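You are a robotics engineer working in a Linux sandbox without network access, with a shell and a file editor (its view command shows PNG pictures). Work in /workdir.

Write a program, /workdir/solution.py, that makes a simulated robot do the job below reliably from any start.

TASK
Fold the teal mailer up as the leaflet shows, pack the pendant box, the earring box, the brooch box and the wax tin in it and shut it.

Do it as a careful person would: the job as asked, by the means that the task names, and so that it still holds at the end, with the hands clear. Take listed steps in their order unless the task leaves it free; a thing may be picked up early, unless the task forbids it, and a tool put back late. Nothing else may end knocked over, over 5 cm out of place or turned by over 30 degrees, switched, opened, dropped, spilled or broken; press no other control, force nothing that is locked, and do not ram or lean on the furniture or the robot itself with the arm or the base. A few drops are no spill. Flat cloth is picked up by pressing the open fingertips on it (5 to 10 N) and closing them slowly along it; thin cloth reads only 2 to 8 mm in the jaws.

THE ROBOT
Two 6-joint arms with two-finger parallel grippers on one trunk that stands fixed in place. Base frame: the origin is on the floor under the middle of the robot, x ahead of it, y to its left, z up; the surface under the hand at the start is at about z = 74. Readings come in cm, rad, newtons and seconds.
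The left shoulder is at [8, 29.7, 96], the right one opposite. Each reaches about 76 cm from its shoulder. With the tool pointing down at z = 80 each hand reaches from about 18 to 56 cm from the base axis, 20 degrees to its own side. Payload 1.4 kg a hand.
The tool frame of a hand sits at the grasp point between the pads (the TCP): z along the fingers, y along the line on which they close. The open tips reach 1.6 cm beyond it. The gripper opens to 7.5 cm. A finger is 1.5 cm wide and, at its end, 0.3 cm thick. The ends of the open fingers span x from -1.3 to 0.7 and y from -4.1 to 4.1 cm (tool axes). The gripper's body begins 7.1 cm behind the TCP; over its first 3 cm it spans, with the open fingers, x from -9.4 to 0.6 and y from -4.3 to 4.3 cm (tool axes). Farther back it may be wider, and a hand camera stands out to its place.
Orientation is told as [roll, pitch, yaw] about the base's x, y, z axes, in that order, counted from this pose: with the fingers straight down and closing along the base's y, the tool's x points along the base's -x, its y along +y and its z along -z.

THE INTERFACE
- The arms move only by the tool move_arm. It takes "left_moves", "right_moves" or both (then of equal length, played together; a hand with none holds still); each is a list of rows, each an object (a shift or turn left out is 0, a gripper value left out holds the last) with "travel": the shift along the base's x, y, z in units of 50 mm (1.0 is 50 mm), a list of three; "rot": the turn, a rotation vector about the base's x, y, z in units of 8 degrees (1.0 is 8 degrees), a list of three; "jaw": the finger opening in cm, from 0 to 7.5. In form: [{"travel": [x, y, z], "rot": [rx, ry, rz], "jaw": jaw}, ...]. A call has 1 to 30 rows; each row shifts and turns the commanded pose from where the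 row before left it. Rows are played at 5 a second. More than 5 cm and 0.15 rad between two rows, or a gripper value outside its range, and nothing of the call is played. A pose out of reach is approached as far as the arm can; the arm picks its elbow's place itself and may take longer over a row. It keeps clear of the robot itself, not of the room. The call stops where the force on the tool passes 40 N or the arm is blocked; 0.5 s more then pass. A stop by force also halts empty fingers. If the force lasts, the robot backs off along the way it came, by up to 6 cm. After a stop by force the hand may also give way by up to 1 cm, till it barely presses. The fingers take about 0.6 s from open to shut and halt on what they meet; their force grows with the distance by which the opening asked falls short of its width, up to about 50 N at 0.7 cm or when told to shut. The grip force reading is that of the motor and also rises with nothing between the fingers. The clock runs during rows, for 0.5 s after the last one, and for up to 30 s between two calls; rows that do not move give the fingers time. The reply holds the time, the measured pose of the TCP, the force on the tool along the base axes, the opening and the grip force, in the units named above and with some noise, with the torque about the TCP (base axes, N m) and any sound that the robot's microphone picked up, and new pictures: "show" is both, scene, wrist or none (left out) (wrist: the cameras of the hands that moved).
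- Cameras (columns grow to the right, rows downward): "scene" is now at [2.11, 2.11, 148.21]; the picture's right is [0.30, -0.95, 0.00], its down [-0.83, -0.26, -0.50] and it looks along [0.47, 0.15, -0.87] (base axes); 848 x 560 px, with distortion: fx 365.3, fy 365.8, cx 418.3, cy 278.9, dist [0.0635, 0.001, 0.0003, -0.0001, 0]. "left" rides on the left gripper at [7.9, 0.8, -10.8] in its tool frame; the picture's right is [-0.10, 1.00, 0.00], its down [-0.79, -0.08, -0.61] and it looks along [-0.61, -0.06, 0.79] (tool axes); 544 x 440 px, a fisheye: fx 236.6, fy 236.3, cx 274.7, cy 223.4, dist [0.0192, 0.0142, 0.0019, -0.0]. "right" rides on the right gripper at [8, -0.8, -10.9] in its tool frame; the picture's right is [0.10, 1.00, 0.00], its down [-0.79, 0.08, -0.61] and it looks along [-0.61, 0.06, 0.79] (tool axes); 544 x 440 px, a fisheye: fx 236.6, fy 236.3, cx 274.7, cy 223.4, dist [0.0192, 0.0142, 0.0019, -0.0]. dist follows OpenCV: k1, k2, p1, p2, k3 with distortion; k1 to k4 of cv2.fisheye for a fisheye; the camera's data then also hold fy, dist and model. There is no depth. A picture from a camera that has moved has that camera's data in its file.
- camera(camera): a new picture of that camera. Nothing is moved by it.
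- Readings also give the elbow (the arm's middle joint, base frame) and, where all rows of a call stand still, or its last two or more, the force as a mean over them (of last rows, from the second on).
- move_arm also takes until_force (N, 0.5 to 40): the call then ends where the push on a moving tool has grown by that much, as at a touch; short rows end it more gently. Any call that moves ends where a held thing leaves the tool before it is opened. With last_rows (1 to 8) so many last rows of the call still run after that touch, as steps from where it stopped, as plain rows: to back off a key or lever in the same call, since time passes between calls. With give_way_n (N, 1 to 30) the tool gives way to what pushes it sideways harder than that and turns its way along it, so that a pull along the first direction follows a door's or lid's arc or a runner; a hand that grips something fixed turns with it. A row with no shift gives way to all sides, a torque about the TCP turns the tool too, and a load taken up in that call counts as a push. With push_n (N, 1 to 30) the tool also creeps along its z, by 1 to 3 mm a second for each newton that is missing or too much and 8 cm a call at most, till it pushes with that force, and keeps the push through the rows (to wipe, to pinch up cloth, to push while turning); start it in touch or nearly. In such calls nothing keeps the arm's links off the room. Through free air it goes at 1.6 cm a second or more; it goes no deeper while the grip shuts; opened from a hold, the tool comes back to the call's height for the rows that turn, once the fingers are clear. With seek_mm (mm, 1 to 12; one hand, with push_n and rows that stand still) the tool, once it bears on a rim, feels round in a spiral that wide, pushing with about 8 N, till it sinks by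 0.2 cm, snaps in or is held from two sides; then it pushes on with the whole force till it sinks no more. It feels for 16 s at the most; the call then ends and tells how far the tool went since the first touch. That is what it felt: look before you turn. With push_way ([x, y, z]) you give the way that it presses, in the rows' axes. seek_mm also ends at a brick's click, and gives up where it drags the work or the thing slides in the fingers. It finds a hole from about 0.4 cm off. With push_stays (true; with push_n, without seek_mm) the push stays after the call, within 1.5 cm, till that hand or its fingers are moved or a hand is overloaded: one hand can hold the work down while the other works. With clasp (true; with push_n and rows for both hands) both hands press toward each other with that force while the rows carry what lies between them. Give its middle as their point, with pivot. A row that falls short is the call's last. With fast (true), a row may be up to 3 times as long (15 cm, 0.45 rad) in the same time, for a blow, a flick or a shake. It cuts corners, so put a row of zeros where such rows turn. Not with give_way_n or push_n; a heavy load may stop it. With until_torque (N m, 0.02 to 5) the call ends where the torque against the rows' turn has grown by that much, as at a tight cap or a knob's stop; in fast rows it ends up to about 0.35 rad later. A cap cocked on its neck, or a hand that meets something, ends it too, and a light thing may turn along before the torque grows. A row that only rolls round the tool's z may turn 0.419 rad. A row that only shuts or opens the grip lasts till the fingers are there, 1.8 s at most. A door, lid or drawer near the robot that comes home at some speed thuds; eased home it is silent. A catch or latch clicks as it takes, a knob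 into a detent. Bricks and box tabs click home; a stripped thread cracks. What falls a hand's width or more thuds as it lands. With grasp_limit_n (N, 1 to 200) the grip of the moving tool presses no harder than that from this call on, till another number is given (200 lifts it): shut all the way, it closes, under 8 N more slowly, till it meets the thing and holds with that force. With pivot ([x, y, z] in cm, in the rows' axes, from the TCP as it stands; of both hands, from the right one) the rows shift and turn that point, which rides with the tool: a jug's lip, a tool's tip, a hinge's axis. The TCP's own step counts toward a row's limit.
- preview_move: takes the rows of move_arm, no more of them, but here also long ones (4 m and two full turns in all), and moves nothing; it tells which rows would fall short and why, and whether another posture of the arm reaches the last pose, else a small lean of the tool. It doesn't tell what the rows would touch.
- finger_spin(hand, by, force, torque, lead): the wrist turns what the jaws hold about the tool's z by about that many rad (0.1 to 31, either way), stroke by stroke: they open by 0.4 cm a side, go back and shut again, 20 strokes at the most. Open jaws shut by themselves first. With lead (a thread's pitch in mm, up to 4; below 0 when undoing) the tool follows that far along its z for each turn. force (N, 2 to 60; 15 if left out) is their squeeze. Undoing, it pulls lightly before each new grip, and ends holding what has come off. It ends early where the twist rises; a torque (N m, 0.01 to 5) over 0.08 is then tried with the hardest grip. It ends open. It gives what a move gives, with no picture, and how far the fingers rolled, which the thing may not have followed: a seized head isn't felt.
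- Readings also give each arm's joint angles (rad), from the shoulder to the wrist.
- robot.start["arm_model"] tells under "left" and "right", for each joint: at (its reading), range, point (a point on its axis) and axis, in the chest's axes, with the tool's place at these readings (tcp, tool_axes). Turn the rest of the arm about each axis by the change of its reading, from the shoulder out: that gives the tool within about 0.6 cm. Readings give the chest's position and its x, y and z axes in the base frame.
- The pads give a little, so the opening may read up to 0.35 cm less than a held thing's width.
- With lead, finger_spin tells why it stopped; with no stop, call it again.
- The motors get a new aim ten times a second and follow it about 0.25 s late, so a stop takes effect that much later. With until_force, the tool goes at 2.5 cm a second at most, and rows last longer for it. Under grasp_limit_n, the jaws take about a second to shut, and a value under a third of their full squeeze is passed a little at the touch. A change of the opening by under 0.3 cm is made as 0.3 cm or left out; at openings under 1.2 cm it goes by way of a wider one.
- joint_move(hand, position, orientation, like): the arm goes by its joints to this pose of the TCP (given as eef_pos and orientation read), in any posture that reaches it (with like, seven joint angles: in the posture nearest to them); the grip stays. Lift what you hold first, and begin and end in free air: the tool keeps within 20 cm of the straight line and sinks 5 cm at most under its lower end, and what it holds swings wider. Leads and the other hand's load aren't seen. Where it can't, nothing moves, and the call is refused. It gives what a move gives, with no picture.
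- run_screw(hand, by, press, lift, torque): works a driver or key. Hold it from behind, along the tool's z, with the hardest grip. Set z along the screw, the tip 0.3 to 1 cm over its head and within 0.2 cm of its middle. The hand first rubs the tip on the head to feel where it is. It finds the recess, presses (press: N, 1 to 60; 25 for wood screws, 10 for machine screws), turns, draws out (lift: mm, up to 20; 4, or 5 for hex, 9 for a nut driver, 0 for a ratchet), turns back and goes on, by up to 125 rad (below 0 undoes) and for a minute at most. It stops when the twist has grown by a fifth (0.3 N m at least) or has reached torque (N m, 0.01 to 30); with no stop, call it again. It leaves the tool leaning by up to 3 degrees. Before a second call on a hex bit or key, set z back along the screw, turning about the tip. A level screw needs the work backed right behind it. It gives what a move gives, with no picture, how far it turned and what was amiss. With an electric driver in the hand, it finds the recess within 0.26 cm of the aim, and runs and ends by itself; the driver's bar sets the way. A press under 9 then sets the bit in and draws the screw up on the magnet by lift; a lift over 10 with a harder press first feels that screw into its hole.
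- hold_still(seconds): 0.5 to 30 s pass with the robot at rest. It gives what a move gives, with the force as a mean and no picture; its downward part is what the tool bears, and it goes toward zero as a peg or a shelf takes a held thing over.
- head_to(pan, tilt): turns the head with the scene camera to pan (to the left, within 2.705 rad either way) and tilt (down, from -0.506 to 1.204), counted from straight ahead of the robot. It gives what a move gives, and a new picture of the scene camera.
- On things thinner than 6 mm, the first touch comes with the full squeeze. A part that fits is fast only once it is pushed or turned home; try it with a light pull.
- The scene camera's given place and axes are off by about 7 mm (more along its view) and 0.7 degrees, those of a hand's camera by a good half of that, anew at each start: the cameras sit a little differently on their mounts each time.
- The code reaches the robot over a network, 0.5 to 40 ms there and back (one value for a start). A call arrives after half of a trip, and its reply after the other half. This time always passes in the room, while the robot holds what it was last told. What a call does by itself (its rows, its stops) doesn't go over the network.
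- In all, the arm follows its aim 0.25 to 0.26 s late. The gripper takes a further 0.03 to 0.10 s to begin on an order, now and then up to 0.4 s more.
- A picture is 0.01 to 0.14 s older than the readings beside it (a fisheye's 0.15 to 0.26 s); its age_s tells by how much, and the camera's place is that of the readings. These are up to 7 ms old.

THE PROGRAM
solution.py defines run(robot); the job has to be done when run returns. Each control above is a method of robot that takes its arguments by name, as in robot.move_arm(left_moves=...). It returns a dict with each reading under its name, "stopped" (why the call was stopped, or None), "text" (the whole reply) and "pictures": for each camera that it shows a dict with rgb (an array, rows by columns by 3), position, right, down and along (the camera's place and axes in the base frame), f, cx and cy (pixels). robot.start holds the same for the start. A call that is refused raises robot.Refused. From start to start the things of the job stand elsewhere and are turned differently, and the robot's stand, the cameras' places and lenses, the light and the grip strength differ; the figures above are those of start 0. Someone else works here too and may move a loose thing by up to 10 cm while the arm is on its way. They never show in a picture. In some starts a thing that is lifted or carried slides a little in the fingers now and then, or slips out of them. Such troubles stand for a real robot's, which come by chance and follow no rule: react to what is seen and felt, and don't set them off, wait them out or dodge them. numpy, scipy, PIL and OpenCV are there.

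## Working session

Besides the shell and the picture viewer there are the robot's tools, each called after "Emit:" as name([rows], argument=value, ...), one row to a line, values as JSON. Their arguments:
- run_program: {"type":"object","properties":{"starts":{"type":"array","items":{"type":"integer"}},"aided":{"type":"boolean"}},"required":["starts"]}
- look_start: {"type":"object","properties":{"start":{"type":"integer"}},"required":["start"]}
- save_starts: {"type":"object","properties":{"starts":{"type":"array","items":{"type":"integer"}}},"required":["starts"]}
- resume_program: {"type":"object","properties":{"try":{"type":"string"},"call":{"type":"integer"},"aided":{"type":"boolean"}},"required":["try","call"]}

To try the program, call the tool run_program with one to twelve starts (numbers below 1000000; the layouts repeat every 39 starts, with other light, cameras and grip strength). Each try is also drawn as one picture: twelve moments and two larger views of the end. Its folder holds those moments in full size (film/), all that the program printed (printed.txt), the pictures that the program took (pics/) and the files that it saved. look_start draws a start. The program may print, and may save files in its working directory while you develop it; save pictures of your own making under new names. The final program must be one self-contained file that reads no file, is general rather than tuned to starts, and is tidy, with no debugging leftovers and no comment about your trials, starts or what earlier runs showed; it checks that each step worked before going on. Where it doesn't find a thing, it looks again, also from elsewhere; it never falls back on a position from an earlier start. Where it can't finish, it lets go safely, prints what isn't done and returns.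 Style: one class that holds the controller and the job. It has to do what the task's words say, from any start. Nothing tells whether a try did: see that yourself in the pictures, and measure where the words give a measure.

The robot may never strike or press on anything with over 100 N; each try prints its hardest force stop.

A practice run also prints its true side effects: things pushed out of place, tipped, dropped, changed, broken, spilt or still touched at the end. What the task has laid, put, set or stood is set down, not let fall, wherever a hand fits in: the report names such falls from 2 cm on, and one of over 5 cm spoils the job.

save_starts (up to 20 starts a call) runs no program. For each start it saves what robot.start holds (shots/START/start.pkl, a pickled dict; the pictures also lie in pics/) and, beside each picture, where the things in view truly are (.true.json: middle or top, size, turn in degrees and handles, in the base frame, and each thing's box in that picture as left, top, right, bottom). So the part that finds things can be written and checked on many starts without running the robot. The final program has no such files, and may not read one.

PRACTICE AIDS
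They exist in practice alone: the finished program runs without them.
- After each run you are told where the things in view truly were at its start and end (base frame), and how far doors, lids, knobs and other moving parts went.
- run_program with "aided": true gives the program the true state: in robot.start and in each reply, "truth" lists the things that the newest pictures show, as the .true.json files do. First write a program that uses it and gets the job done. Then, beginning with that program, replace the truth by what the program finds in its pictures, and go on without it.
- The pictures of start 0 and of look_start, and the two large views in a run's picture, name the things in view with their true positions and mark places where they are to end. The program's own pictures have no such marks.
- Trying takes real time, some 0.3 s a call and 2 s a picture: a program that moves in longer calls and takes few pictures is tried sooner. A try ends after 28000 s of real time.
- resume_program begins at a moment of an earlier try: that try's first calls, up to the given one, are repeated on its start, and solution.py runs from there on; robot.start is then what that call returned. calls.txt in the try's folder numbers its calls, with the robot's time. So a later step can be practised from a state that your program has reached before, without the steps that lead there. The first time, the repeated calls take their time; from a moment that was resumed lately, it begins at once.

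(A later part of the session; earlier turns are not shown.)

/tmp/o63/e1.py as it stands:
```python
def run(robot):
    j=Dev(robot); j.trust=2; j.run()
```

View /tmp/m.png

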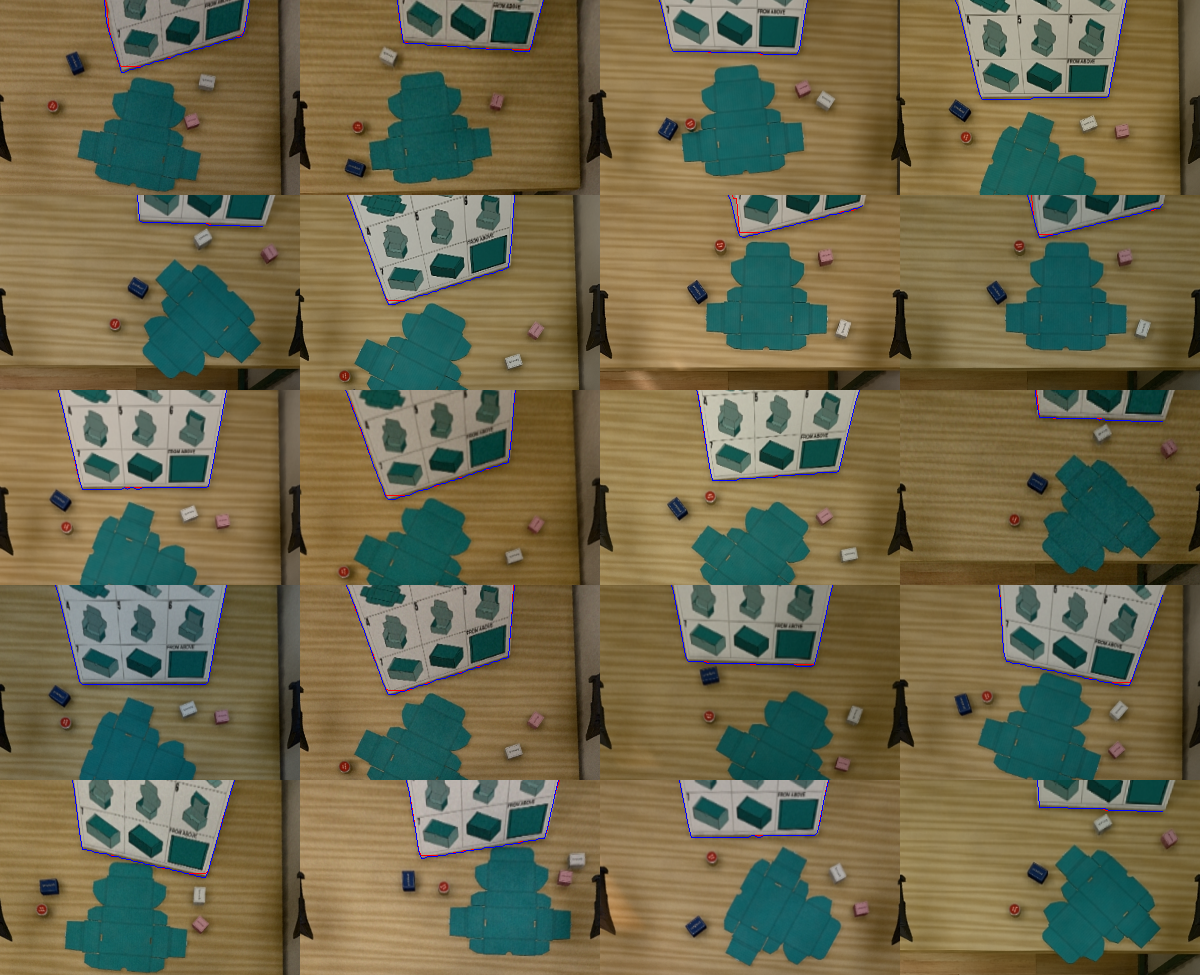

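```bash
cd /workdir; tar czf bak/dev_102.tgz dev/*.py dev/*.sh; cd dev; ./mk.sh e1.py; wc -l job.py ../solution.py; cat mk.sh; cat e1.py; cat devtail.py
```

```text
  1585 job.py
  1722 ../solution.py
  3307 total
#!/bin/sh
cd /workdir/dev; cat p[0-9]_*.py > job.py; (cat job.py devtail.py $1; echo; echo "run=guarded(run)") > ../solution.py; python -c "compile(open('/workdir/solution.py').read(),'s','exec')"
def run(robot):
    j=Dev(robot); j.trust=0; j.traced=('front wall','ear in','lift the left','lift the right','crease','roll','wing in','tuck','shut'); j.run()

import pickle, time, traceback
np.set_printoptions(precision=2, suppress=True, linewidth=200)
SHORT={'front wall':'front','back wall':'back','lid':'lid','tuck flap':'tuck'}
for _h in SIDE:
    for _a,_b in (('front ear',)*2,('back ear',)*2,('outer wall','outer'),('wall top','top'),('inner wall','inner'),('lid wing','wing')): SHORT[f'{_h} {_a}']=f'{_h} {_b}'
LOGF=open('log.txt','w',buffering=1)
TRF=open('trace.txt','w',buffering=1)
def trace(*a): print(*a,file=TRF)
def log(*a): print(*a,file=LOGF); trace(*a)
short=lambda k:k.replace('left ','L').replace('right ','R').replace(' ear','E')
class Spy:
    def __init__(s,rb): s.rb=rb; s.start=rb.start; s.Refused=rb.Refused; s.n=0; s.T={}; s.fresh=set(); s.see(rb.start)
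    def see(s,r):
        if 'truth' in r:
            s.fresh=set()
            for t in r['truth']:
                k=t['name'].replace('teal mailer ',''); k=SHORT.get(k,k); s.T[k]=t; s.fresh.add(k)
            if 'back' not in s.fresh and {'lid','teal mailer'}<=s.fresh:
                m=s.T['teal mailer']; d=rz(-m['yaw']-90)@np.subtract(s.T['lid']['centre'],m['centre']); l=s.T['lid']['now']
                s.T['back']=dict(now=round(np.degrees(np.arctan2(d[2],d[0]-5.15)-np.arctan2(4.98*sin(l),5.32+4.98*cos(l))),1),fake=1); s.fresh.add('back')
            ears=[s.T[k]['centre'][2]-74.15 for k in('left front ear','right front ear') if k in s.fresh]
            if 'front' not in s.fresh and ears and max(ears)<2.3:
                s.T['front']=dict(now=round(np.degrees(np.arcsin(max(ears)/2.75)),1),fake=1); s.fresh.add('front')
    def __getattr__(s,k):
        f=getattr(s.rb,k)
        def g(**kw):
            r=f(**kw); s.n+=1; s.see(r)
            ex=[l[:150] for l in r['text'].split('\n') if l and not l.startswith(('stops so far','t:','left_','right_','chest','head','left joints','right joints'))] if k!='camera' else []
            if ex or r['stopped']:
                st=[x.name for x in traceback.extract_stack() if x.name not in('g','play','follow','stroke','<lambda>','attempt','run')]
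                log(f'  [{s.n}]',st[-1],*(ex or [r['stopped']]),r['left_force'],r['right_force'])
            return r
        return g
class Dev(Job):
    trust=False; trace=False; stop_at=None; traced=()
    def __init__(s,robot,state=None):
        spy=Spy(robot); Job.__init__(s,spy); s.k=0; s.last={}
        if state:
            d=pickle.load(open('/workdir/runs/'+state+'.pkl','rb')); spy.n=d.pop('n'); spy.T.update(d.pop('T',{})); s.__dict__.update(d)
            for h in SIDE:
                was=s.read_pose(h); keep=s.reading; s.reading=robot.start; now=s.read_pose(h); s.reading=keep
                if np.linalg.norm(now[0]-was[0])>.3: log('aim shifted',h,(now[0]-was[0]).round(1)); s.aim[h]=(s.aim[h][0]+now[0]-was[0],now[1]@was[1].T@s.aim[h][1])
            s.reading=robot.start
    def state(s):
        d={k:v for k,v in s.__dict__.items() if k not in('robot','fit','pics','union','trust','trace','traced','stop_at') and not callable(v)}; d['n']=s.robot.n; d['T']=dict(s.robot.T)
        d['reading']={k:v for k,v in s.reading.items() if k not in('pictures','truth')}; return d
    def save(s,name): pickle.dump(s.state(),open(name+'.pkl','wb'))
    def A(s,*names):
        T=s.robot.T; return ' '.join(f"{short(k)}={T[k]['now']}" for k in names if k in s.robot.fresh)
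    def tplace(s,fresh=None):
        T=s.robot.T; fresh=fresh or s.robot.fresh; m=T['teal mailer']; ang={k:T[k]['now'] for k in PANELS if k in T and 'now' in T[k]}; poses=fold(ang)
        A=[[0,0]];B=[m['centre'][:2]]
        C={'front':(-7.82,0),'back':(7.81,0),'lid':(15.45,0),'tuck':(22.76,0),**{f'{h} {n}':(u,v*g) for h,g in SIDE.items() for n,u,v in(('outer',0,11.48),('top',0,14.47),('inner',0,17.4))}}
        for k,c in C.items():
            if k in fresh and 'fake' not in T[k] and PANELS[k][0] in fresh|{'floor'}: A.append((poses[k][0]@[*c,.15]+poses[k][1])[:2]); B.append(T[k]['centre'][:2])
        A=np.array(A);B=np.array(B); a=A-A.mean(0); b=B-B.mean(0)
        yaw=np.degrees(np.arctan2((a[:,0]*b[:,1]-a[:,1]*b[:,0]).sum(),(a*b).sum())) if len(A)>2 else m['yaw']+90
        return np.r_[m['centre'][:2],yaw]
    def note(s,h):
        names=[x.name for x in traceback.extract_stack()]
        if s.trace==2 and 'park' not in names: s.robot.camera(camera='scene'); fresh=s.robot.fresh
        else: fresh=set()
        if 'park' in names and 'let_go' not in names: return
        T=s.robot.T; seen=s.__dict__.setdefault('seen',{})
        ch=[k for k in PANELS if k in fresh and 'now' in T[k] and abs(T[k]['now']-seen.get(k,0))>1.5]
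        for k in ch: seen[k]=T[k]['now']
        pl=()
        if 'teal mailer' in T:
            m=T['teal mailer']; pl=(*m['centre'][:2],m['yaw']+90); old=s.__dict__.get('pl',(0,0,0)); pl=s.__dict__.update(pl=pl) or pl if np.abs(np.subtract(pl,old)*[1,1,.15]).max()>.25 else ()
        st=[x for x in traceback.extract_stack() if x.name not in('note','play','follow','stroke','sweep','reach')][-1]
        V=lambda a,n=1:','.join(f'{x:.{n}f}' for x in a); o=OTHER[h]; q=s.true_pose(h,s.joints[h]); t=s.hand_pose(h); lag=np.diag([1,SIDE[h],1])@rz(-s.place[2])@(t[0]+t[1]@TIP-q[0]-q[1]@TIP)
        trace(f" {s.robot.n} {st.name[:6]} {h[0]} {V(s.where(h))} e{V(lag)} g{s.reading[h+'_finger_gap']:.1f}/{s.reading[h+'_gripper_force']:.0f} F{V(s.reading[h+'_force'],0)}"+(f" o {V(s.where(o))} F{V(s.reading[o+'_force'],0)}" if s.push[o].any() else ''),s.A(*ch),*pl)
    def snap(s,cam='scene'):
        p=Job.snap(s,cam); s.__dict__.setdefault('pics',[]).append(p); s.__dict__.setdefault('union',set()).update(s.robot.fresh); s.pics=s.pics[-3:]
        return p
    def pack_pics(s,pics): return [{k:(cv2.imencode('.png',v)[1] if k=='rgb' else v) for k,v in p.items() if k not in('teal','wood','card','balanced')} for p in pics]
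    def find_thing(s,p,name,near=(50,0),within=70):
        r=Job.find_thing(s,p,name,near,within)
        if within<10:
            t=s.robot.T.get(name); tr=None if t is None else np.r_[t['centre'][:2],t['yaw']]+s.off
            pickle.dump(dict(s.state(),pics=s.pack_pics([p]),name=name,near=near,got=r,true=tr),open(f'pick{s.k:02}.pkl','wb'))
            log('  wrist',name,'was',near.round(1),'got',r if r is None else r.round(1),'true',tr if tr is None else tr.round(1))
        return r
    def look(s):
        s.union=set(); before=s.state(); before.update(place=s.place.copy(),angles=dict(s.angles),backdrop=dict(s.backdrop)); t=time.process_time(); err=None
        if s.trust==2:
            s.wait(0.5); [s.evidence(s.snap(c)) for c in('scene',*SIDE)]; s.misfit=0
        else:
            try: Job.look(s)
            except Trouble as e: err=e
        T=s.robot.T; U=s.union; tr={k:T[k]['now'] for k in CREASES if k in U}; tp=None; o=''
        if 'teal mailer' in U:
            tp=s.tplace(U)
            if 'off' not in s.__dict__: s.off=wrap(s.place-tp)
            tp=tp+s.off; o=f' err {wrap(s.place-tp).round(1)}'
        things={k:np.r_[T[k]['centre'][:2],T[k]['yaw']]+s.off for k in THINGS if k in U}
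        rec=dict(before,pics=s.pack_pics(s.pics),true_angles=tr,true_place=tp,true_things=things,T=dict(T),got=(s.place.copy(),dict(s.angles),dict(s.things)))
        pickle.dump(rec,open(f'rec{s.k:02}.pkl','wb'))
        ch=[k for k in CREASES if abs(tr.get(k,s.angles[k])-s.last.get(k,0))>2.5]
        for k in ch: s.last[k]=tr.get(k,s.angles[k])
        o+=' | '+' '.join(f'{short(k)}={s.last[k]:.0f}'+'?'*(k not in tr) for k in ch)
        if s.trust!=2:
            bad=[f'{short(k)} {s.angles[k]:.0f}/{tr[k]:.0f}' for k in tr if abs(tr[k]-s.angles[k])>5]
            if not s.packed:
                bad+=[f'{k[:4]} none' for k in THINGS if k not in s.things]
                bad+=[f'{k[:4]} {d.round(1)}' for k in things if k in s.things for d in [np.r_[(s.things[k]-things[k])[:2],((s.things[k]-things[k])[2]+90)%180-90 if k!='wax tin' else 0]] if (np.abs(d)>[.6,.6,8]).any()]
            if bad: o+=' | BAD '+', '.join(bad)
            o+=f' | fit {s.misfit:.3f} cpu {time.process_time()-t:.0f}'+(' FAILED' if err else '')
        if s.trust:
            s.place=tp; s.angles={**(before['angles'] if s.trust==2 else s.angles),**tr}; s.things.update(things)
        elif err: raise err
        s.save(f's{s.k:02}')
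        log(f'   [{s.robot.n}] t{s.reading["t"]:.0f} P{s.place.round(1)}'+o)
    def attempt(s,what,action):
        if s.stop_at and (s.k>=s.stop_at if isinstance(s.stop_at,int) else s.stop_at in what): raise Trouble('stop here')
        s.k+=1; log(f'{s.k} {what}'+f' #{s.tries[what]}'*(s.tries[what]>0))
        def act():
            try: action()
            except Trouble as e:
                log('  TROUBLE',str(e)[:110],' > '.join(f'{x.name}:{x.lineno}' for x in traceback.extract_tb(e.__traceback__)[2:5])); raise
        s.trace=1+any(k in what for k in s.traced); Job.attempt(s,what,act)
    def play(s,paths,**o):
        try: Job.play(s,paths,**o)
        finally:
            if s.trace and s.place is not None: s.note(next(iter(paths)))

def guarded(f):
    def run(robot):
        try: f(robot)
        except Trouble as e:
            tb=traceback.extract_tb(e.__traceback__); print('TROUBLE',str(e)[:90],' > '.join(f'{x.name}:{x.lineno}' for x in tb[1:]))
    return run
```

```bash
cd /workdir/dev; cat p1_head.py p2_arm.py p3_cal.py
```

```text
"""Folds the teal mailer up, packs the four things in it and shuts it.

Lengths are in cm and angles in degrees, joint angles in rad. The mailer's frame has its origin
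on the table under the middle of the floor panel, u toward the lid and v to the left. Strokes
are written for the left hand and mirrored for the right one.
"""
import re
from collections import Counter
from contextlib import suppress
from itertools import islice, product

import cv2
import numpy as np
from scipy.optimize import least_squares
from scipy.spatial import cKDTree
from scipy.spatial.transform import Rotation

TABLE = 74.0
CARD = 0.3
SIDE = {'left': 1, 'right': -1}
OTHER = {'left': 'right', 'right': 'left'}
JOINTS = [0, 1, 3, 4, 5, 6]
DOWN = np.diag([-1.0, 1.0, -1.0])       # the tool's axes with the fingers straight down
TIP = np.array([0.2, 0.0, 1.6])         # between the fingertips, in the tool's frame
FREE = np.zeros(6)                      # a push: force, and torque about the TCP
STIFFNESS = np.array([15000, 25000, 14000, 1400, 1400, 670])     # of the joints, in N cm per rad
PLATE = np.array(list(product((10.5, 13.5, 16.5), range(-40, 41, 2), (78, 81.5, 84, 87))))      # the robot's own front

# The mailer's left half: name -> (parent, hinge runs along, hinge's place, outline when flat).
CUT = {
    'floor': (None, None, 0, [(-5.15, 8.83), (5.15, 8.83)]),
    'front': ('floor', 'v', -5.15, [(-9.4, 0), (-9.55, 0.55), (-9.95, 0.95), (-10.5, 1.1), (-10.5, 8.5), (-5.15, 8.5)]),
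    'back': ('floor', 'v', 5.15, [(5.15, 8.5), (10.47, 8.5)]),
    'lid': ('back', 'v', 10.47, [(10.47, 7.72), (20.43, 7.72)]),
    'tuck': ('lid', 'v', 20.43, [(20.43, 7.27), (23.2, 7.27), (24.1, 7.0), (24.8, 6.3), (25.1, 5.3)]),
    'front ear': ('front', 'u', 8.5, [(-10.37, 8.5), (-10.13, 10.85), (-8.7, 13.2), (-5.8, 13.2), (-5.5, 12.9), (-5.5, 8.5)]),
    'back ear': ('back', 'u', 8.5, [(5.5, 8.5), (5.5, 12.9), (5.8, 13.2), (8.7, 13.2), (10.13, 10.85), (10.37, 8.5)]),
    'outer': ('floor', 'u', 8.83, [(-5.28, 8.83), (-5.28, 14.14), (5.28, 14.14), (5.28, 8.83)]),
    'top': ('outer', 'u', 14.14, [(-4.97, 14.14), (-4.93, 14.81), (4.93, 14.81), (4.97, 14.14)]),
    'inner': ('top', 'u', 14.81, [(-4.93, 14.81), (-4.63, 19.97), (4.63, 19.97), (4.93, 14.81)]),
    'wing': ('lid', 'u', 7.72, [(10.7, 7.72), (10.75, 8.4), (11.5, 9.4), (12.3, 10.3), (13.1, 11.05), (14.1, 11.7),
                                (15.2, 12.13), (18.3, 12.13), (19.85, 7.72)]),
}

THINGS = {'pendant box': (5.6, 4.0, 1.8), 'earring box': (4.0, 3.6, 1.8), 'brooch box': (4.8, 3.6, 1.8), 'wax tin': (3.8, 3.8, 1.7)}
WOOD = np.array([135, 108, 64])         # pictures are balanced to give the table this colour
HUES = {'pendant box': (-0.055, 0.09, -0.87), 'earring box': (0.135, -0.01, -0.08), 'brooch box': (0.02, -0.04, 0.2),
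        'wax tin': (0.255, -0.06, -0.37)}
# Where the things go, in their order: u, v, the hand's pitch, and how far before the thing's middle the fingertips are.
SLOTS = {'pendant box': (2.45, 2.7, 43, 0.6), 'earring box': (2.45, -3.5, 43, 0.6),
         'brooch box': (-1.8, 3.0, 27, 0.1), 'wax tin': (-1.8, -3.3, 27, 0.1)}
BENCH = np.array([42.0, 0.0, 0.0])      # the place where both hands reach all round the mailer


class Trouble(Exception):
    """A step did not work and cannot be mended."""


def spin(vector):
    """The rotation matrix of a rotation vector in rad."""
    angle = np.linalg.norm(vector)
    if angle < 1e-12:
        return np.eye(3)
    x, y, z = np.asarray(vector) / angle
    k = np.array([[0, -z, y], [z, 0, -x], [-y, x, 0]])
    return np.eye(3) + np.sin(angle) * k + (1 - np.cos(angle)) * k @ k


def rx(a):
    return spin([np.radians(a), 0, 0])


def ry(a):
    return spin([0, np.radians(a), 0])


def rz(a):
    return spin([0, 0, np.radians(a)])


def cos(a):
    return np.cos(np.radians(a))


def sin(a):
    return np.sin(np.radians(a))


def wrap(a):
    return (a + 180) % 360 - 180


def turn_between(start, end):
    return Rotation.from_matrix(end @ start.T).as_rotvec()


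def upright(matrix):
    """The rotation nearest to a matrix of rounded figures."""
    u, _, vt = np.linalg.svd(matrix)
    return u @ vt


def lean(out=0, ahead=0, turn=0):
    """The left hand's axes: turned about its fingers, then with the wrist toward the robot, then outward."""
    return rx(-out) @ ry(-ahead) @ rz(turn) @ DOWN


def lowest(axes, y=0):
    """The lowest point of a fingertip in the tool's frame, for the left hand with these axes."""
    return TIP - np.array([0.5, 0.15, 0]) * np.clip(10 * axes[2], -1, 1) + [0, y, 0]


def make_panels():
    """All panels: name -> (parent, point on the hinge, axis that folds it up, anticlockwise outline)."""
    panels = {}
    for name, (parent, along, place, half) in CUT.items():
        half = np.array(half, float)
        if along == 'u':
            shapes = {f'{hand} {name}': (parent if parent in panels else f'{hand} {parent}', [0, s * place, CARD / 2],
                                         [s, 0, 0], half * [1, s]) for hand, s in SIDE.items()}
        else:
            whole = np.vstack([half, (half[half[:, 1] > 0] * [1, -1])[::-1]])
            shapes = {name: (parent, [place, 0, CARD / 2], [0, -np.sign(place), 0], whole)}
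        for key, (parent, point, axis, outline) in shapes.items():
            if cv2.contourArea(outline.astype(np.float32), oriented=True) < 0:
                outline = outline[::-1]
            panels[key] = (parent, np.array(point, float), np.array(axis, float), outline)
    return panels


def make_edges():
    """Short pieces of the card's cut edges and creases: panel, middle when flat, half run, outward normal, whether cut."""
    panels, points, runs = [], [], []
    for number, (_, _, _, outline) in enumerate(PANELS.values()):
        for a, b in zip(outline, np.roll(outline, -1, 0)):
            count = max(1, int(np.linalg.norm(b - a) / 0.5))
            for k in range(count):
                panels.append(number)
                points.append([*(a + (b - a) * (k + 0.5) / count), 0])
                runs.append([*((b - a) / count / 2), 0])
    normals = np.cross(runs, [0, 0, 1]) / np.linalg.norm(runs, axis=1)[:, None]
    return np.array(panels), np.array(points), np.array(runs), normals, panel_at(points + 0.5 * normals) < 0


def make_plan():
    """The flat card as a map with a pixel for each mm, which holds the panels' numbers."""
    plan = np.full((600, 600), -1, np.int16)
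    for number, (_, _, _, outline) in enumerate(PANELS.values()):
        cv2.fillPoly(plan, [np.round(10 * outline + 300).astype(np.int32)], number)
    return plan


def panel_at(points):
    u, v = np.moveaxis(np.clip(10 * points[..., :2] + 300.5, 0, 599).astype(int), -1, 0)
    return PLAN[v, u]


PANELS = make_panels()
CREASES = list(PANELS)[1:]
PLAN = make_plan()
EDGE_PANEL, EDGE_POINT, EDGE_RUN, EDGE_NORMAL, EDGE_CUT = make_edges()


def fold(angles):
    """Every panel's rotation and shift from its flat place, for the given crease angles."""
    poses = {None: (np.eye(3), np.zeros(3))}
    for name, (parent, point, axis, _) in PANELS.items():
        rot, shift = poses[parent]
        turn = spin(axis * np.radians(angles.get(name, 0)))
        poses[name] = (rot @ turn, shift + rot @ (point - turn @ point))
    return poses


def frame(place):
    """Rotation and origin of a frame on the table, given as x, y and turn."""
    return rz(place[2]), np.array([place[0], place[1], TABLE])


def project(picture, points, eye=None):
    """Pixels of points in the base frame, seen from eye (place and axes) or from the picture's own."""
    place, axes = eye or picture['eye']
    local = (np.asarray(points, float) - place) @ axes
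    x, y, z = local[..., 0], local[..., 1], local[..., 2]
    k = picture['dist']
    if picture['model'] == 'fisheye':
        r = np.hypot(x, y)
        t = np.arctan2(r, z)
        scale = t * (1 + t**2 * (k[0] + t**2 * (k[1] + t**2 * (k[2] + t**2 * k[3])))) / np.maximum(r, 1e-9)
        a, b = x * scale, y * scale
    else:
        x, y = x / z, y / z
        r2 = x * x + y * y
        scale = 1 + r2 * (k[0] + r2 * (k[1] + r2 * k[4]))
        a = x * scale + 2 * k[2] * x * y + k[3] * (r2 + 2 * x * x)
        b = y * scale + k[2] * (r2 + 2 * y * y) + 2 * k[3] * x * y
    return np.stack([picture['cx'] + picture['f'] * a, picture['cy'] + picture['fy'] * b], -1)


def sample(image, pixels):
    pixels = pixels.astype(np.float32)
    return cv2.remap(image, pixels[..., 0], pixels[..., 1], cv2.INTER_LINEAR)


def hues(colours, blur):
    """Redness, blueness and brightness of balanced colours."""
    r, g, b = cv2.split(cv2.GaussianBlur(colours, (0, 0), blur))
    total = r + g + b + 25
    return (r - g) / total, (b - g) / total, np.log(total / np.float32(WOOD.sum() + 25))


def grid(xs, ys, height=0.0):
    """Points that high over the table, a row for each x."""
    return np.stack(np.meshgrid(xs, ys, [TABLE + height], indexing='ij'), -1)[:, :, 0]


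def window(pixels, picture, margin):
    """The rows and columns of a picture round some pixels."""
    size = picture['rgb'].shape[1::-1]
    low = np.clip(pixels.reshape(-1, 2).min(0) - margin, 0, np.subtract(size, 4)).astype(int)
    high = np.clip(pixels.reshape(-1, 2).max(0) + margin, low + 4, size).astype(int)
    return slice(low[1], high[1]), slice(low[0], high[0])


def paint(part, shapes, streaks=()):
    """Paints shapes into a part of a picture and dark streaks over them, as softly as a camera sees them."""
    rows, columns = part
    size = (columns.stop - columns.start, rows.stop - rows.start)
    canvas = np.zeros((3 * size[1], 3 * size[0]), np.uint8)
    for outlines, value in [(shape[None], 255) for shape in shapes] + [(streaks, 0)] * (len(streaks) > 0):
        cv2.fillPoly(canvas, ((outlines - [columns.start, rows.start]) * 48 + 16.5).astype(np.int32), value, shift=4)
    return cv2.GaussianBlur(cv2.resize(canvas, size, interpolation=cv2.INTER_AREA) / np.float32(255), (0, 0), 1.0)


def refine(misfit, x, steps, scales=(3, 2, 1, 1)):
    """Least squares for a misfit that is rough on a fine scale. Gives the best figures and their cost."""
    miss = misfit(x)
    for scale in scales:
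        slopes = np.stack([misfit(x + step) - misfit(x - step) for step in np.diag(scale * steps / 2)], 1)
        shift = np.clip(np.linalg.lstsq(slopes, -miss, rcond=None)[0], -5, 5) * scale * steps
        x, miss = min([(x, miss)] + [(x + k * shift, misfit(x + k * shift)) for k in (0.4, 1, 2)],
                      key=lambda trial: trial[1] @ trial[1])
    return x, miss @ miss


def outline(name, spot, height):
    """The corners of a thing at a spot (x, y and turn), that high over the table."""
    length, width, _ = THINGS[name]
    corners = ([(0.47 * cos(a), 0.47 * sin(a), 0) for a in range(0, 360, 20)] if length == width
               else [(0.5, 0.5, 0), (-0.5, 0.5, 0), (-0.5, -0.5, 0), (0.5, -0.5, 0)])
    rot, origin = frame(spot)
    return (np.array(corners) * [length, width, 0]) @ rot.T + origin + [0, 0, height]


def lay_out(angles, place):
    """The rotations and shifts that take the flat panels to where they are in the base frame."""
    rot, origin = frame(place)
    rots, shifts = zip(*list(fold(angles).values())[1:])
    return rot @ np.array(rots), np.array(shifts) @ rot.T + origin


def card_points(angles, place):
    """The points along all the card's edges in the base frame."""
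    rots, shifts = lay_out(angles, place)
    return np.einsum('nij,nj->ni', rots[EDGE_PANEL], EDGE_POINT + [0, 0, CARD / 2]) + shifts[EDGE_PANEL]


def draw_card(picture, part, rots, shifts, offset=0):
    """The mailer as it would look in a part of a picture: its faces are teal, its cut edges are not."""
    rot, shift = rots[EDGE_PANEL], shifts[EDGE_PANEL]
    corners = np.stack([EDGE_POINT + k * EDGE_RUN + [0, 0, z] for k, z in ((-1, 0), (1, 0), (1, CARD), (-1, CARD))], 1)
    corners = corners @ rot.transpose(0, 2, 1) + shift[:, None]
    pixels = project(picture, corners) + offset
    faces = [pixels[EDGE_PANEL == number, k] for number in range(len(PANELS)) for k in (0, 3)]
    eye, middle, normal = picture['eye'][0], corners.mean(1), np.einsum('nij,nj->ni', rot, EDGE_NORMAL)
    shown = EDGE_CUT & (((eye - middle) * normal).sum(1) > 0)
    start, end = ((points - shifts[:, None]) @ rots - [0, 0, CARD / 2] for points in ((middle + 0.1 * normal)[shown], eye))
    through = start[..., 2:] / (start[..., 2:] - end[..., 2:])
    shown[shown] = ~((through[..., 0] > 0) & (through[..., 0] < 1)
                     & (panel_at(start + through * (end - start)) == np.arange(len(PANELS))[:, None])).any(0)
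    return paint(part, faces, pixels[shown])


def grazes(pose, points, margin):
    """Whether a hand in this pose comes that near to any of the points."""
    x, y, z = ((points - pose[0]) @ pose[1]).T
    depth = TIP[2] - z
    wide = np.where(depth > 7, 4.5, (pose[2] or 0) / 2 + 0.25 + 0.25 * depth)
    hand = ((depth > -margin) & (depth < 26) & (x < 0.7 + margin) & (np.abs(y) < wide + margin)
            & (-x < np.minimum(0.3 + 1.2 * depth, 9.5) + margin))
    camera = np.linalg.norm([x - 8, y, z + 11], axis=0) < 2.5 + margin
    return (hand | camera | (np.linalg.norm([x + 4.4, y, z + 20], axis=0) < 8.5 + margin)).any()


class Job:
    def __init__(self, robot):
        self.robot = robot
        self.reading = robot.start
        self.arm = {hand: self.arm_model(hand) for hand in SIDE}
        self.flaws = {hand: np.zeros(15) for hand in SIDE}      # joint zeros, shoulder shift, camera mount
        self.scene_flaws = np.zeros(6)
        self.aim, self.joints, self.push = {}, {}, {}
        for hand in SIDE:
            self.take_aim(hand)
        self.mover = 'left'                                     # the hand that moved last
        self.gripping = dict.fromkeys(SIDE, False)
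        self.clicks = 0                                         # how many have been heard
        self.tries = Counter()                                  # step -> how often it was begun
        self.round = 0                                          # how often the present step was tried before
        self.place = None                                       # the mailer's x, y and turn
        self.angles = dict.fromkeys(CREASES, 0.0)
        self.things = {}                                        # name -> x, y and turn
        self.load = None                                        # the hand that carries a thing, and where it took it
        self.doubted = []                                       # spots just pushed at, or where a close look missed a thing
        self.boxed = self.packed = False                        # all four walls stand; all the things are in
        self.prised = None                                      # the side whose wing has been bent up
        self.pressed = set()                                    # the sides whose tab has been pressed home
        self.table = None                                       # its near edge, right end and left end
< truncated lines 318-458 >
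...1 + int(10 * max(max(np.linalg.norm(b[0] - a[0]) / 3.5, np.linalg.norm(turn_between(a[1], b[1])) / 0.135)
                                 for a, b in zip(fine, fine[1:])))
        path = []
        for k in np.arange(1, count + 1) / count:
            q = start + (goal - start) * k
            tcp, rot = self.true_pose(hand, q)
            sag = TABLE + height - (tcp + rot @ TIP)[2]
            if sag > 0.3:
                raised, spare = self.inverse(hand, tcp + [0, 0, sag], rot, q)
                q = raised if spare > 0 else q
            path.append((q, jaw, FREE))
        return path

    def to_base(self, hand, point, axes, jaw=None, force=(0, 0, 0), finger=TIP, place=None):
        """The pose that puts a point of the hand at a point of the mailer's frame, mirrored for the right hand."""
        mirror = np.diag([1.0, SIDE[hand], 1.0])
        rot, origin = frame(self.place if place is None else place)
        axes = rot @ mirror @ axes @ mirror
        arm, force = axes @ mirror @ finger, rot @ mirror @ force
        return origin + rot @ mirror @ point - arm, axes, jaw, np.r_[force, np.cross(arm, force)]

    def where(self, hand, finger=TIP):
        """Where a point of the hand is in the mailer's frame, mirrored for the right hand."""
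        mirror = np.diag([1.0, SIDE[hand], 1.0])
        rot, origin = frame(self.place)
        tcp, axes = self.hand_pose(hand)
        return mirror @ rot.T @ (tcp + axes @ mirror @ finger - origin)

    def follow(self, hand, poses, step=1.0, **options):
        self.play({hand: self.line(hand, poses, step)}, **options)

    def stroke(self, hand, stops, step=1.0, finger=TIP, **options):
        """Moves through stops (point, axes, and if need be jaw and force) of the mailer's frame."""
        self.follow(hand, [self.to_base(hand, *stop, finger=finger) for stop in stops], step, **options)

    def above(self, hand, tcp, rot, height):
        """The pose over this one with the fingertips that high, drawn toward the shoulder as far as its reach asks."""
        up = max(0, TABLE + height - (tcp + rot @ TIP)[2])
        home = (self.arm[hand]['point'][0] - tcp) * [1, 1, 0]
        for back in (0, 1, 2, 3.5, 5, 7, 10):
            over = tcp + [0, 0, up] + back * home / np.linalg.norm(home)
            q, spare = self.inverse(hand, over, rot)
            if spare > 0.02:
                return (over, rot, None, FREE), q
        raise Trouble(f'the {hand} hand cannot reach over {np.round(tcp)}')

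    def travel(self, hand, pose, height=8.0):
        """Eases off, goes up to a free height, over to a pose and down to it."""
        here = self.true_pose(hand, self.joints[hand])
        eased = [(*here, None, FREE)] if self.push[hand].any() else []
        path = self.line(hand, eased + [self.above(hand, *here, height)[0]], 2.5)
        path += self.swing(hand, path[-1][0], self.above(hand, *pose[:2], height)[1], height, pose[2])
        path += self.line(hand, [pose], 2.0, path[-1])
        self.play({hand: path})

    def reach(self, hand, point, axes, jaw=0, height=8.0, finger=TIP):
        self.travel(hand, self.to_base(hand, point, axes, jaw, finger=finger), height)

    def bear(self, hand, pressing, force):
        """Touches down gently and presses until the arm reads that force. Gives the push that does it."""
        push = force / 3
        self.follow(hand, [pressing(k * push) for k in (0, 0.3, 0.6, 0.6, 1)], 0.3)
        push += np.clip((force - self.reading[f'{hand}_force'][2]) / 1.3, -push, 0.6 * force)
        self.follow(hand, [pressing(push)])
        return push

    def hold_down(self, hand, u, v, axes, force, height=4.0):
        """Pins the card to the table with the shut fingertips."""
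        finger = lowest(axes)
        self.reach(hand, [u, v, 1.2], axes, 0, height, finger)
        self.bear(hand, lambda push: self.to_base(hand, [u, v, CARD + 0.05], axes, 0, [0, 0, -push], finger), force)

    def let_go(self, hand, jaw):
        """Opens the jaws where they are, at least that far, and eases off."""
        jaw = np.clip(self.reading[f'{hand}_finger_gap'] + 0.8, jaw, 7.5)
        self.play({hand: [(self.joints[hand], jaw, k * self.push[hand]) for k in (1, 0.7, 0.3, 0)]}, grasp_limit_n=200)

    def park(self, hand):
        """Takes a hand out of the way, to its own side."""
        tcp = np.array([28, 34 * SIDE[hand], TABLE + 21])
        if self.gripping[hand]:
            self.let_go(hand, 3 if self.boxed else 7.5)     # a wall that springs open would wedge itself in narrow jaws
        if np.linalg.norm(self.true_pose(hand, self.joints[hand])[0] - tcp) > 0.1:
            self.travel(hand, (tcp, DOWN, 0, FREE), 12)

    def wait(self, seconds):
        self.reading = self.robot.hold_still(seconds=seconds)

    # ---- the cameras ----

    def eye(self, picture, flaws):
        """Where a picture was truly taken from, given the flaws of its camera and arm."""
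        place, axes = picture['told']
        if picture['camera'] == 'scene':
            return place + axes @ flaws[:3], axes @ spin(np.radians(flaws[3:]))
        told_tcp, told_rot = picture['tool']
        tcp, rot = self.true_pose(picture['camera'], picture['joints'], flaws)
        return (tcp + rot @ (told_rot.T @ (place - told_tcp) + flaws[9:12]),
                rot @ spin(np.radians(flaws[12:])) @ told_rot.T @ axes)

    def snap(self, camera='scene'):
        """A new picture, with its viewpoint and with maps of how much each pixel looks like card and like wood."""
        picture = dict(self.robot.camera(camera=camera)['pictures'][camera], camera=camera)
        picture['told'] = (np.array(picture['position']),
                           upright(np.stack([picture['right'], picture['down'], picture['along']], 1)))
        if camera != 'scene':
            picture['joints'] = self.read_joints(camera)
            picture['tool'] = self.forward(camera, picture['joints'])[:2]
        picture['eye'] = self.eye(picture, self.scene_flaws if camera == 'scene' else self.flaws[camera])
        return self.colour_maps(picture)

    @staticmethod
    def colour_maps(picture):
        sharp = picture['rgb'].astype(np.float32)
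        r, g, b = cv2.split(cv2.GaussianBlur(sharp, (0, 0), 0.8))
        total = r + g + b + 25
        picture['teal'], picture['wood'] = ((g + b) / 2 - r) / total, (r - b) / total
        wood = picture['wood'] > 0.1
        ratio = np.median((g + b)[wood] / (r[wood] + 0.1)) if wood.any() else 1.3
        picture['card'] = sharp[..., 1] + sharp[..., 2] - ratio * sharp[..., 0]
        pixels = project(picture, grid(np.arange(36, 58, 0.5), np.arange(-38, 38, 0.5)))
        wood = np.vstack([sample(sharp, pixels)[sample(picture['wood'], pixels) > 0.08], [WOOD]])
        picture['balanced'] = sharp * (WOOD / np.median(wood, 0)).astype(np.float32)
        return picture

    @staticmethod
    def find_edges(picture, points, outward, reach, eye=None):
        """Looks for the step from card to table near each point. Gives its pixel, its normal and whether it is there."""
        pixels = project(picture, points, eye)
        normals = project(picture, points + 0.05 * outward, eye) - pixels
        along = project(picture, points + 0.05 * np.cross([0, 0, 1], outward), eye) - pixels
        across = np.stack([along[:, 1], -along[:, 0]], 1) / np.linalg.norm(along, axis=1)[:, None]
        normals = across * np.sign((across * normals).sum(1))[:, None]
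        offsets = np.arange(-reach - 4, reach + 4.01, 0.5)
        ray = pixels[:, None] + normals[:, None] * offsets[None, :, None]
        card, teal, wood = (sample(picture[key], ray) for key in ('card', 'teal', 'wood'))
        k = np.arange(8, len(offsets) - 8)
        level = (card[:, k - 5] + card[:, k - 6] + card[:, k - 7]) / 6
        step = ((teal[:, k - 5] > 0.13) & (teal[:, k - 8] > 0.13) & (teal[:, k + 5] < 0.1) & (wood[:, k + 8] > 0.06)
                & (card[:, k] >= level) & (card[:, k + 1] < level))
        found = np.where(step, offsets[k] + 0.5 * (card[:, k] - level) / np.maximum(card[:, k] - card[:, k + 1], 1e-6), 1e3)
        found = found[np.arange(len(points)), np.abs(found).argmin(1)]
        return pixels + normals * found[:, None], normals, found < 1e2

    def fit_flat(self, picture, place, free_eye=False, reaches=(12, 6, 3, 2)):
        """Fits the flat mailer's outline, by its place or by the viewpoint. Gives the place and the edges seen."""
        flat, outward = EDGE_POINT[EDGE_CUT] + [0, 0, CARD], EDGE_NORMAL[EDGE_CUT]

        def pose(x):
            eye = (picture['eye'][0] + x[:3], spin(x[3:] / 20) @ picture['eye'][1]) if free_eye else picture['eye']
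            return frame(place if free_eye else place + x * [1, 1, 3]), eye

        def misfit(x):
            (rot, origin), eye = pose(x)
            miss = ((project(picture, flat[seen] @ rot.T + origin, eye) - pixels[seen]) * normals[seen]).sum(1)
            return np.r_[miss, (x - guess) * 0.05 * reach]

        guess = np.zeros(6 if free_eye else 3)
        for reach in reaches:
            (rot, origin), eye = pose(guess)
            pixels, normals, seen = self.find_edges(picture, flat @ rot.T + origin, outward @ rot.T, reach, eye)
            fit = least_squares(misfit, guess, loss='cauchy', f_scale=max(0.4, reach / 4), max_nfev=15)
            guess = fit.x
        seen[seen] = np.abs(fit.fun[:-len(guess)]) < 1.2
        return place if free_eye else place + guess * [1, 1, 3], (flat[seen], pixels[seen], normals[seen])

    def find_flat(self, picture):
        """The flat mailer's place, wherever it lies, or None."""
        grid = np.stack(np.meshgrid(np.arange(-15, 110, 0.5), np.arange(-70, 70, 0.5), [TABLE]), -1)[:, :, 0]
        pixels = project(picture, grid)
        view = (sample(picture['teal'], pixels) > 0.13) * 1.0 - (sample(picture['wood'], pixels) > 0.08)
        matches = []
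        for turn in range(-180, 180, 5):
            shape = np.zeros((113, 113), np.uint8)
            for _, _, _, outline in PANELS.values():
                cv2.fillPoly(shape, [np.round(outline @ rz(turn)[:2, :2].T * 2 + 56).astype(np.int32)], 1)
            pattern = 2.0 * shape - cv2.dilate(shape, np.ones((7, 7), np.uint8))
            score = cv2.matchTemplate(view.astype(np.float32), pattern.astype(np.float32), cv2.TM_CCORR)
            _, best, _, (i, j) = cv2.minMaxLoc(score)
            matches.append((best / np.abs(pattern).sum(), *grid[j + 56, i + 56, :2], turn))
        score, *place = max(matches)
        place, edges = self.fit_flat(picture, np.array(place))
        return place if score > 0.5 and len(edges[0]) > 60 else None

    @staticmethod
    def find_fingertips(pictures):
        """The pixel where the shut fingers end: they are the one thing that is dark in every picture."""
        light = cv2.GaussianBlur(np.max([p['rgb'].max(2) for p in pictures], 0).astype(np.float32), (0, 0), 0.6)
        tcp, rot = pictures[0]['tool']
        column, row = project(pictures[0], tcp + rot @ [0.7, 0, 1.6], pictures[0]['told']).astype(int)
        patch = cv2.resize(light[row - 30:row + 40, column - 30:column + 30], None, fx=4, fy=4)
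        rows, columns = np.nonzero(patch < (np.percentile(patch, 3) + np.percentile(patch, 30)) / 2)
        end = rows < rows.min() + 12
        return np.array([column - 30 + (columns[end].mean() + 0.5) / 4 - 0.5, row - 30 + rows.min() / 4 - 0.5])

    def viewpoints(self, hand):
        """Poses in which the hand's camera has the mailer before it, with the hand turned in different ways."""
        rot, origin = frame(self.place)
        middle = origin + rot @ [4, 0, 0]
        poses = []
        for out, ahead, turn, height in ((0, 0, 20, 12), (0, 35, 0, 7), (45, 20, 0, 7), (35, 0, -40, 12),
                                         (40, 0, -90, 8), (10, 30, -80, 8), (-10, 10, -40, 7)):
            options = []
            for x in range(31, 50, 3):
                for y in range(-12, 28, 3):
                    tcp, axes = self.to_base(hand, [x, y, height], lean(out, ahead, turn), place=(0, 0, 0))[:2]
                    camera, along = tcp + axes @ [8, 0, -11], axes @ [-0.45, 0, 0.89]
                    seen = camera + along * (camera[2] - TABLE) / max(-along[2], 0.4)
                    options.append((np.linalg.norm(seen - middle), tcp, axes))
            for _, tcp, axes in sorted(options, key=lambda option: option[0]):
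                if self.inverse(hand, tcp, axes)[1] > 0.12:
                    poses.append((tcp, axes, 0, FREE))
                    break
        return poses

    def calibrate(self):
        """Finds the mailer, and from its outline in all cameras the flaws of the arms and cameras."""
        scene = self.snap()
        self.place = self.find_flat(scene)
        if self.place is None:
            return False
        views, tips = [], {}
        for hand in SIDE:
            pictures = []
            for pose in self.viewpoints(hand):
                self.travel(hand, pose, 7)
                self.wait(0.5)
                pictures.append(self.snap(hand))
            self.park(hand)
            tips[hand] = pictures[0], self.find_fingertips(pictures)
            views += [(p, self.fit_flat(p, self.place, True, (30, 20, 10, 5, 3, 2))[1]) for p in pictures]
        again = self.find_flat(self.snap())
        views = [(p, edges) for p, edges in views if len(edges[0]) > 90]
        if again is None or np.abs(again - self.place).max() > 0.4 or any(
                sum(p['camera'] == hand for p, _ in views) < 4 for hand in SIDE):
            return False
        views.append((scene, self.fit_flat(scene, self.place, True)[1]))
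        self.adjust(views, tips)
        return True

    def adjust(self, views, tips):
        arm_spread = [1.5, 1.5, 1.5, 2, 2, 4, 0.25, 0.25, 0.2, 0.5, 0.4, 0.6, 0.4, 0.4, 0.4]
        spread = np.r_[5, 5, 5, 0.7, 0.7, 1.2, 0.7, 0.7, 0.7, arm_spread, arm_spread]

        def split(x):
            x = x * spread
            return self.place + x[:3], {'scene': x[3:9], 'left': x[9:24], 'right': x[24:]}

        def misfit(x):
            place, flaws = split(x)
            rot, origin = frame(place)
            misses = [x]
            for picture, (points, pixels, normals) in views:
                eye = self.eye(picture, flaws[picture['camera']])
                weight = 2.0 if picture['camera'] == 'scene' else 0.25
                misses.append(weight * ((project(picture, points @ rot.T + origin, eye) - pixels) * normals).sum(1))
            for hand, (picture, pixel) in tips.items():
                tcp, axes = self.true_pose(hand, picture['joints'], flaws[hand])
                misses.append(project(picture, tcp + axes @ [0.6, 0, 1.5], self.eye(picture, flaws[hand])) - pixel)
            return np.concatenate(misses)

        fit = least_squares(misfit, np.zeros(len(spread)), loss='soft_l1', f_scale=2, max_nfev=25)
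        self.place, self.flaws = split(fit.x)
        self.scene_flaws = self.flaws.pop('scene')
        self.fit = fit
```

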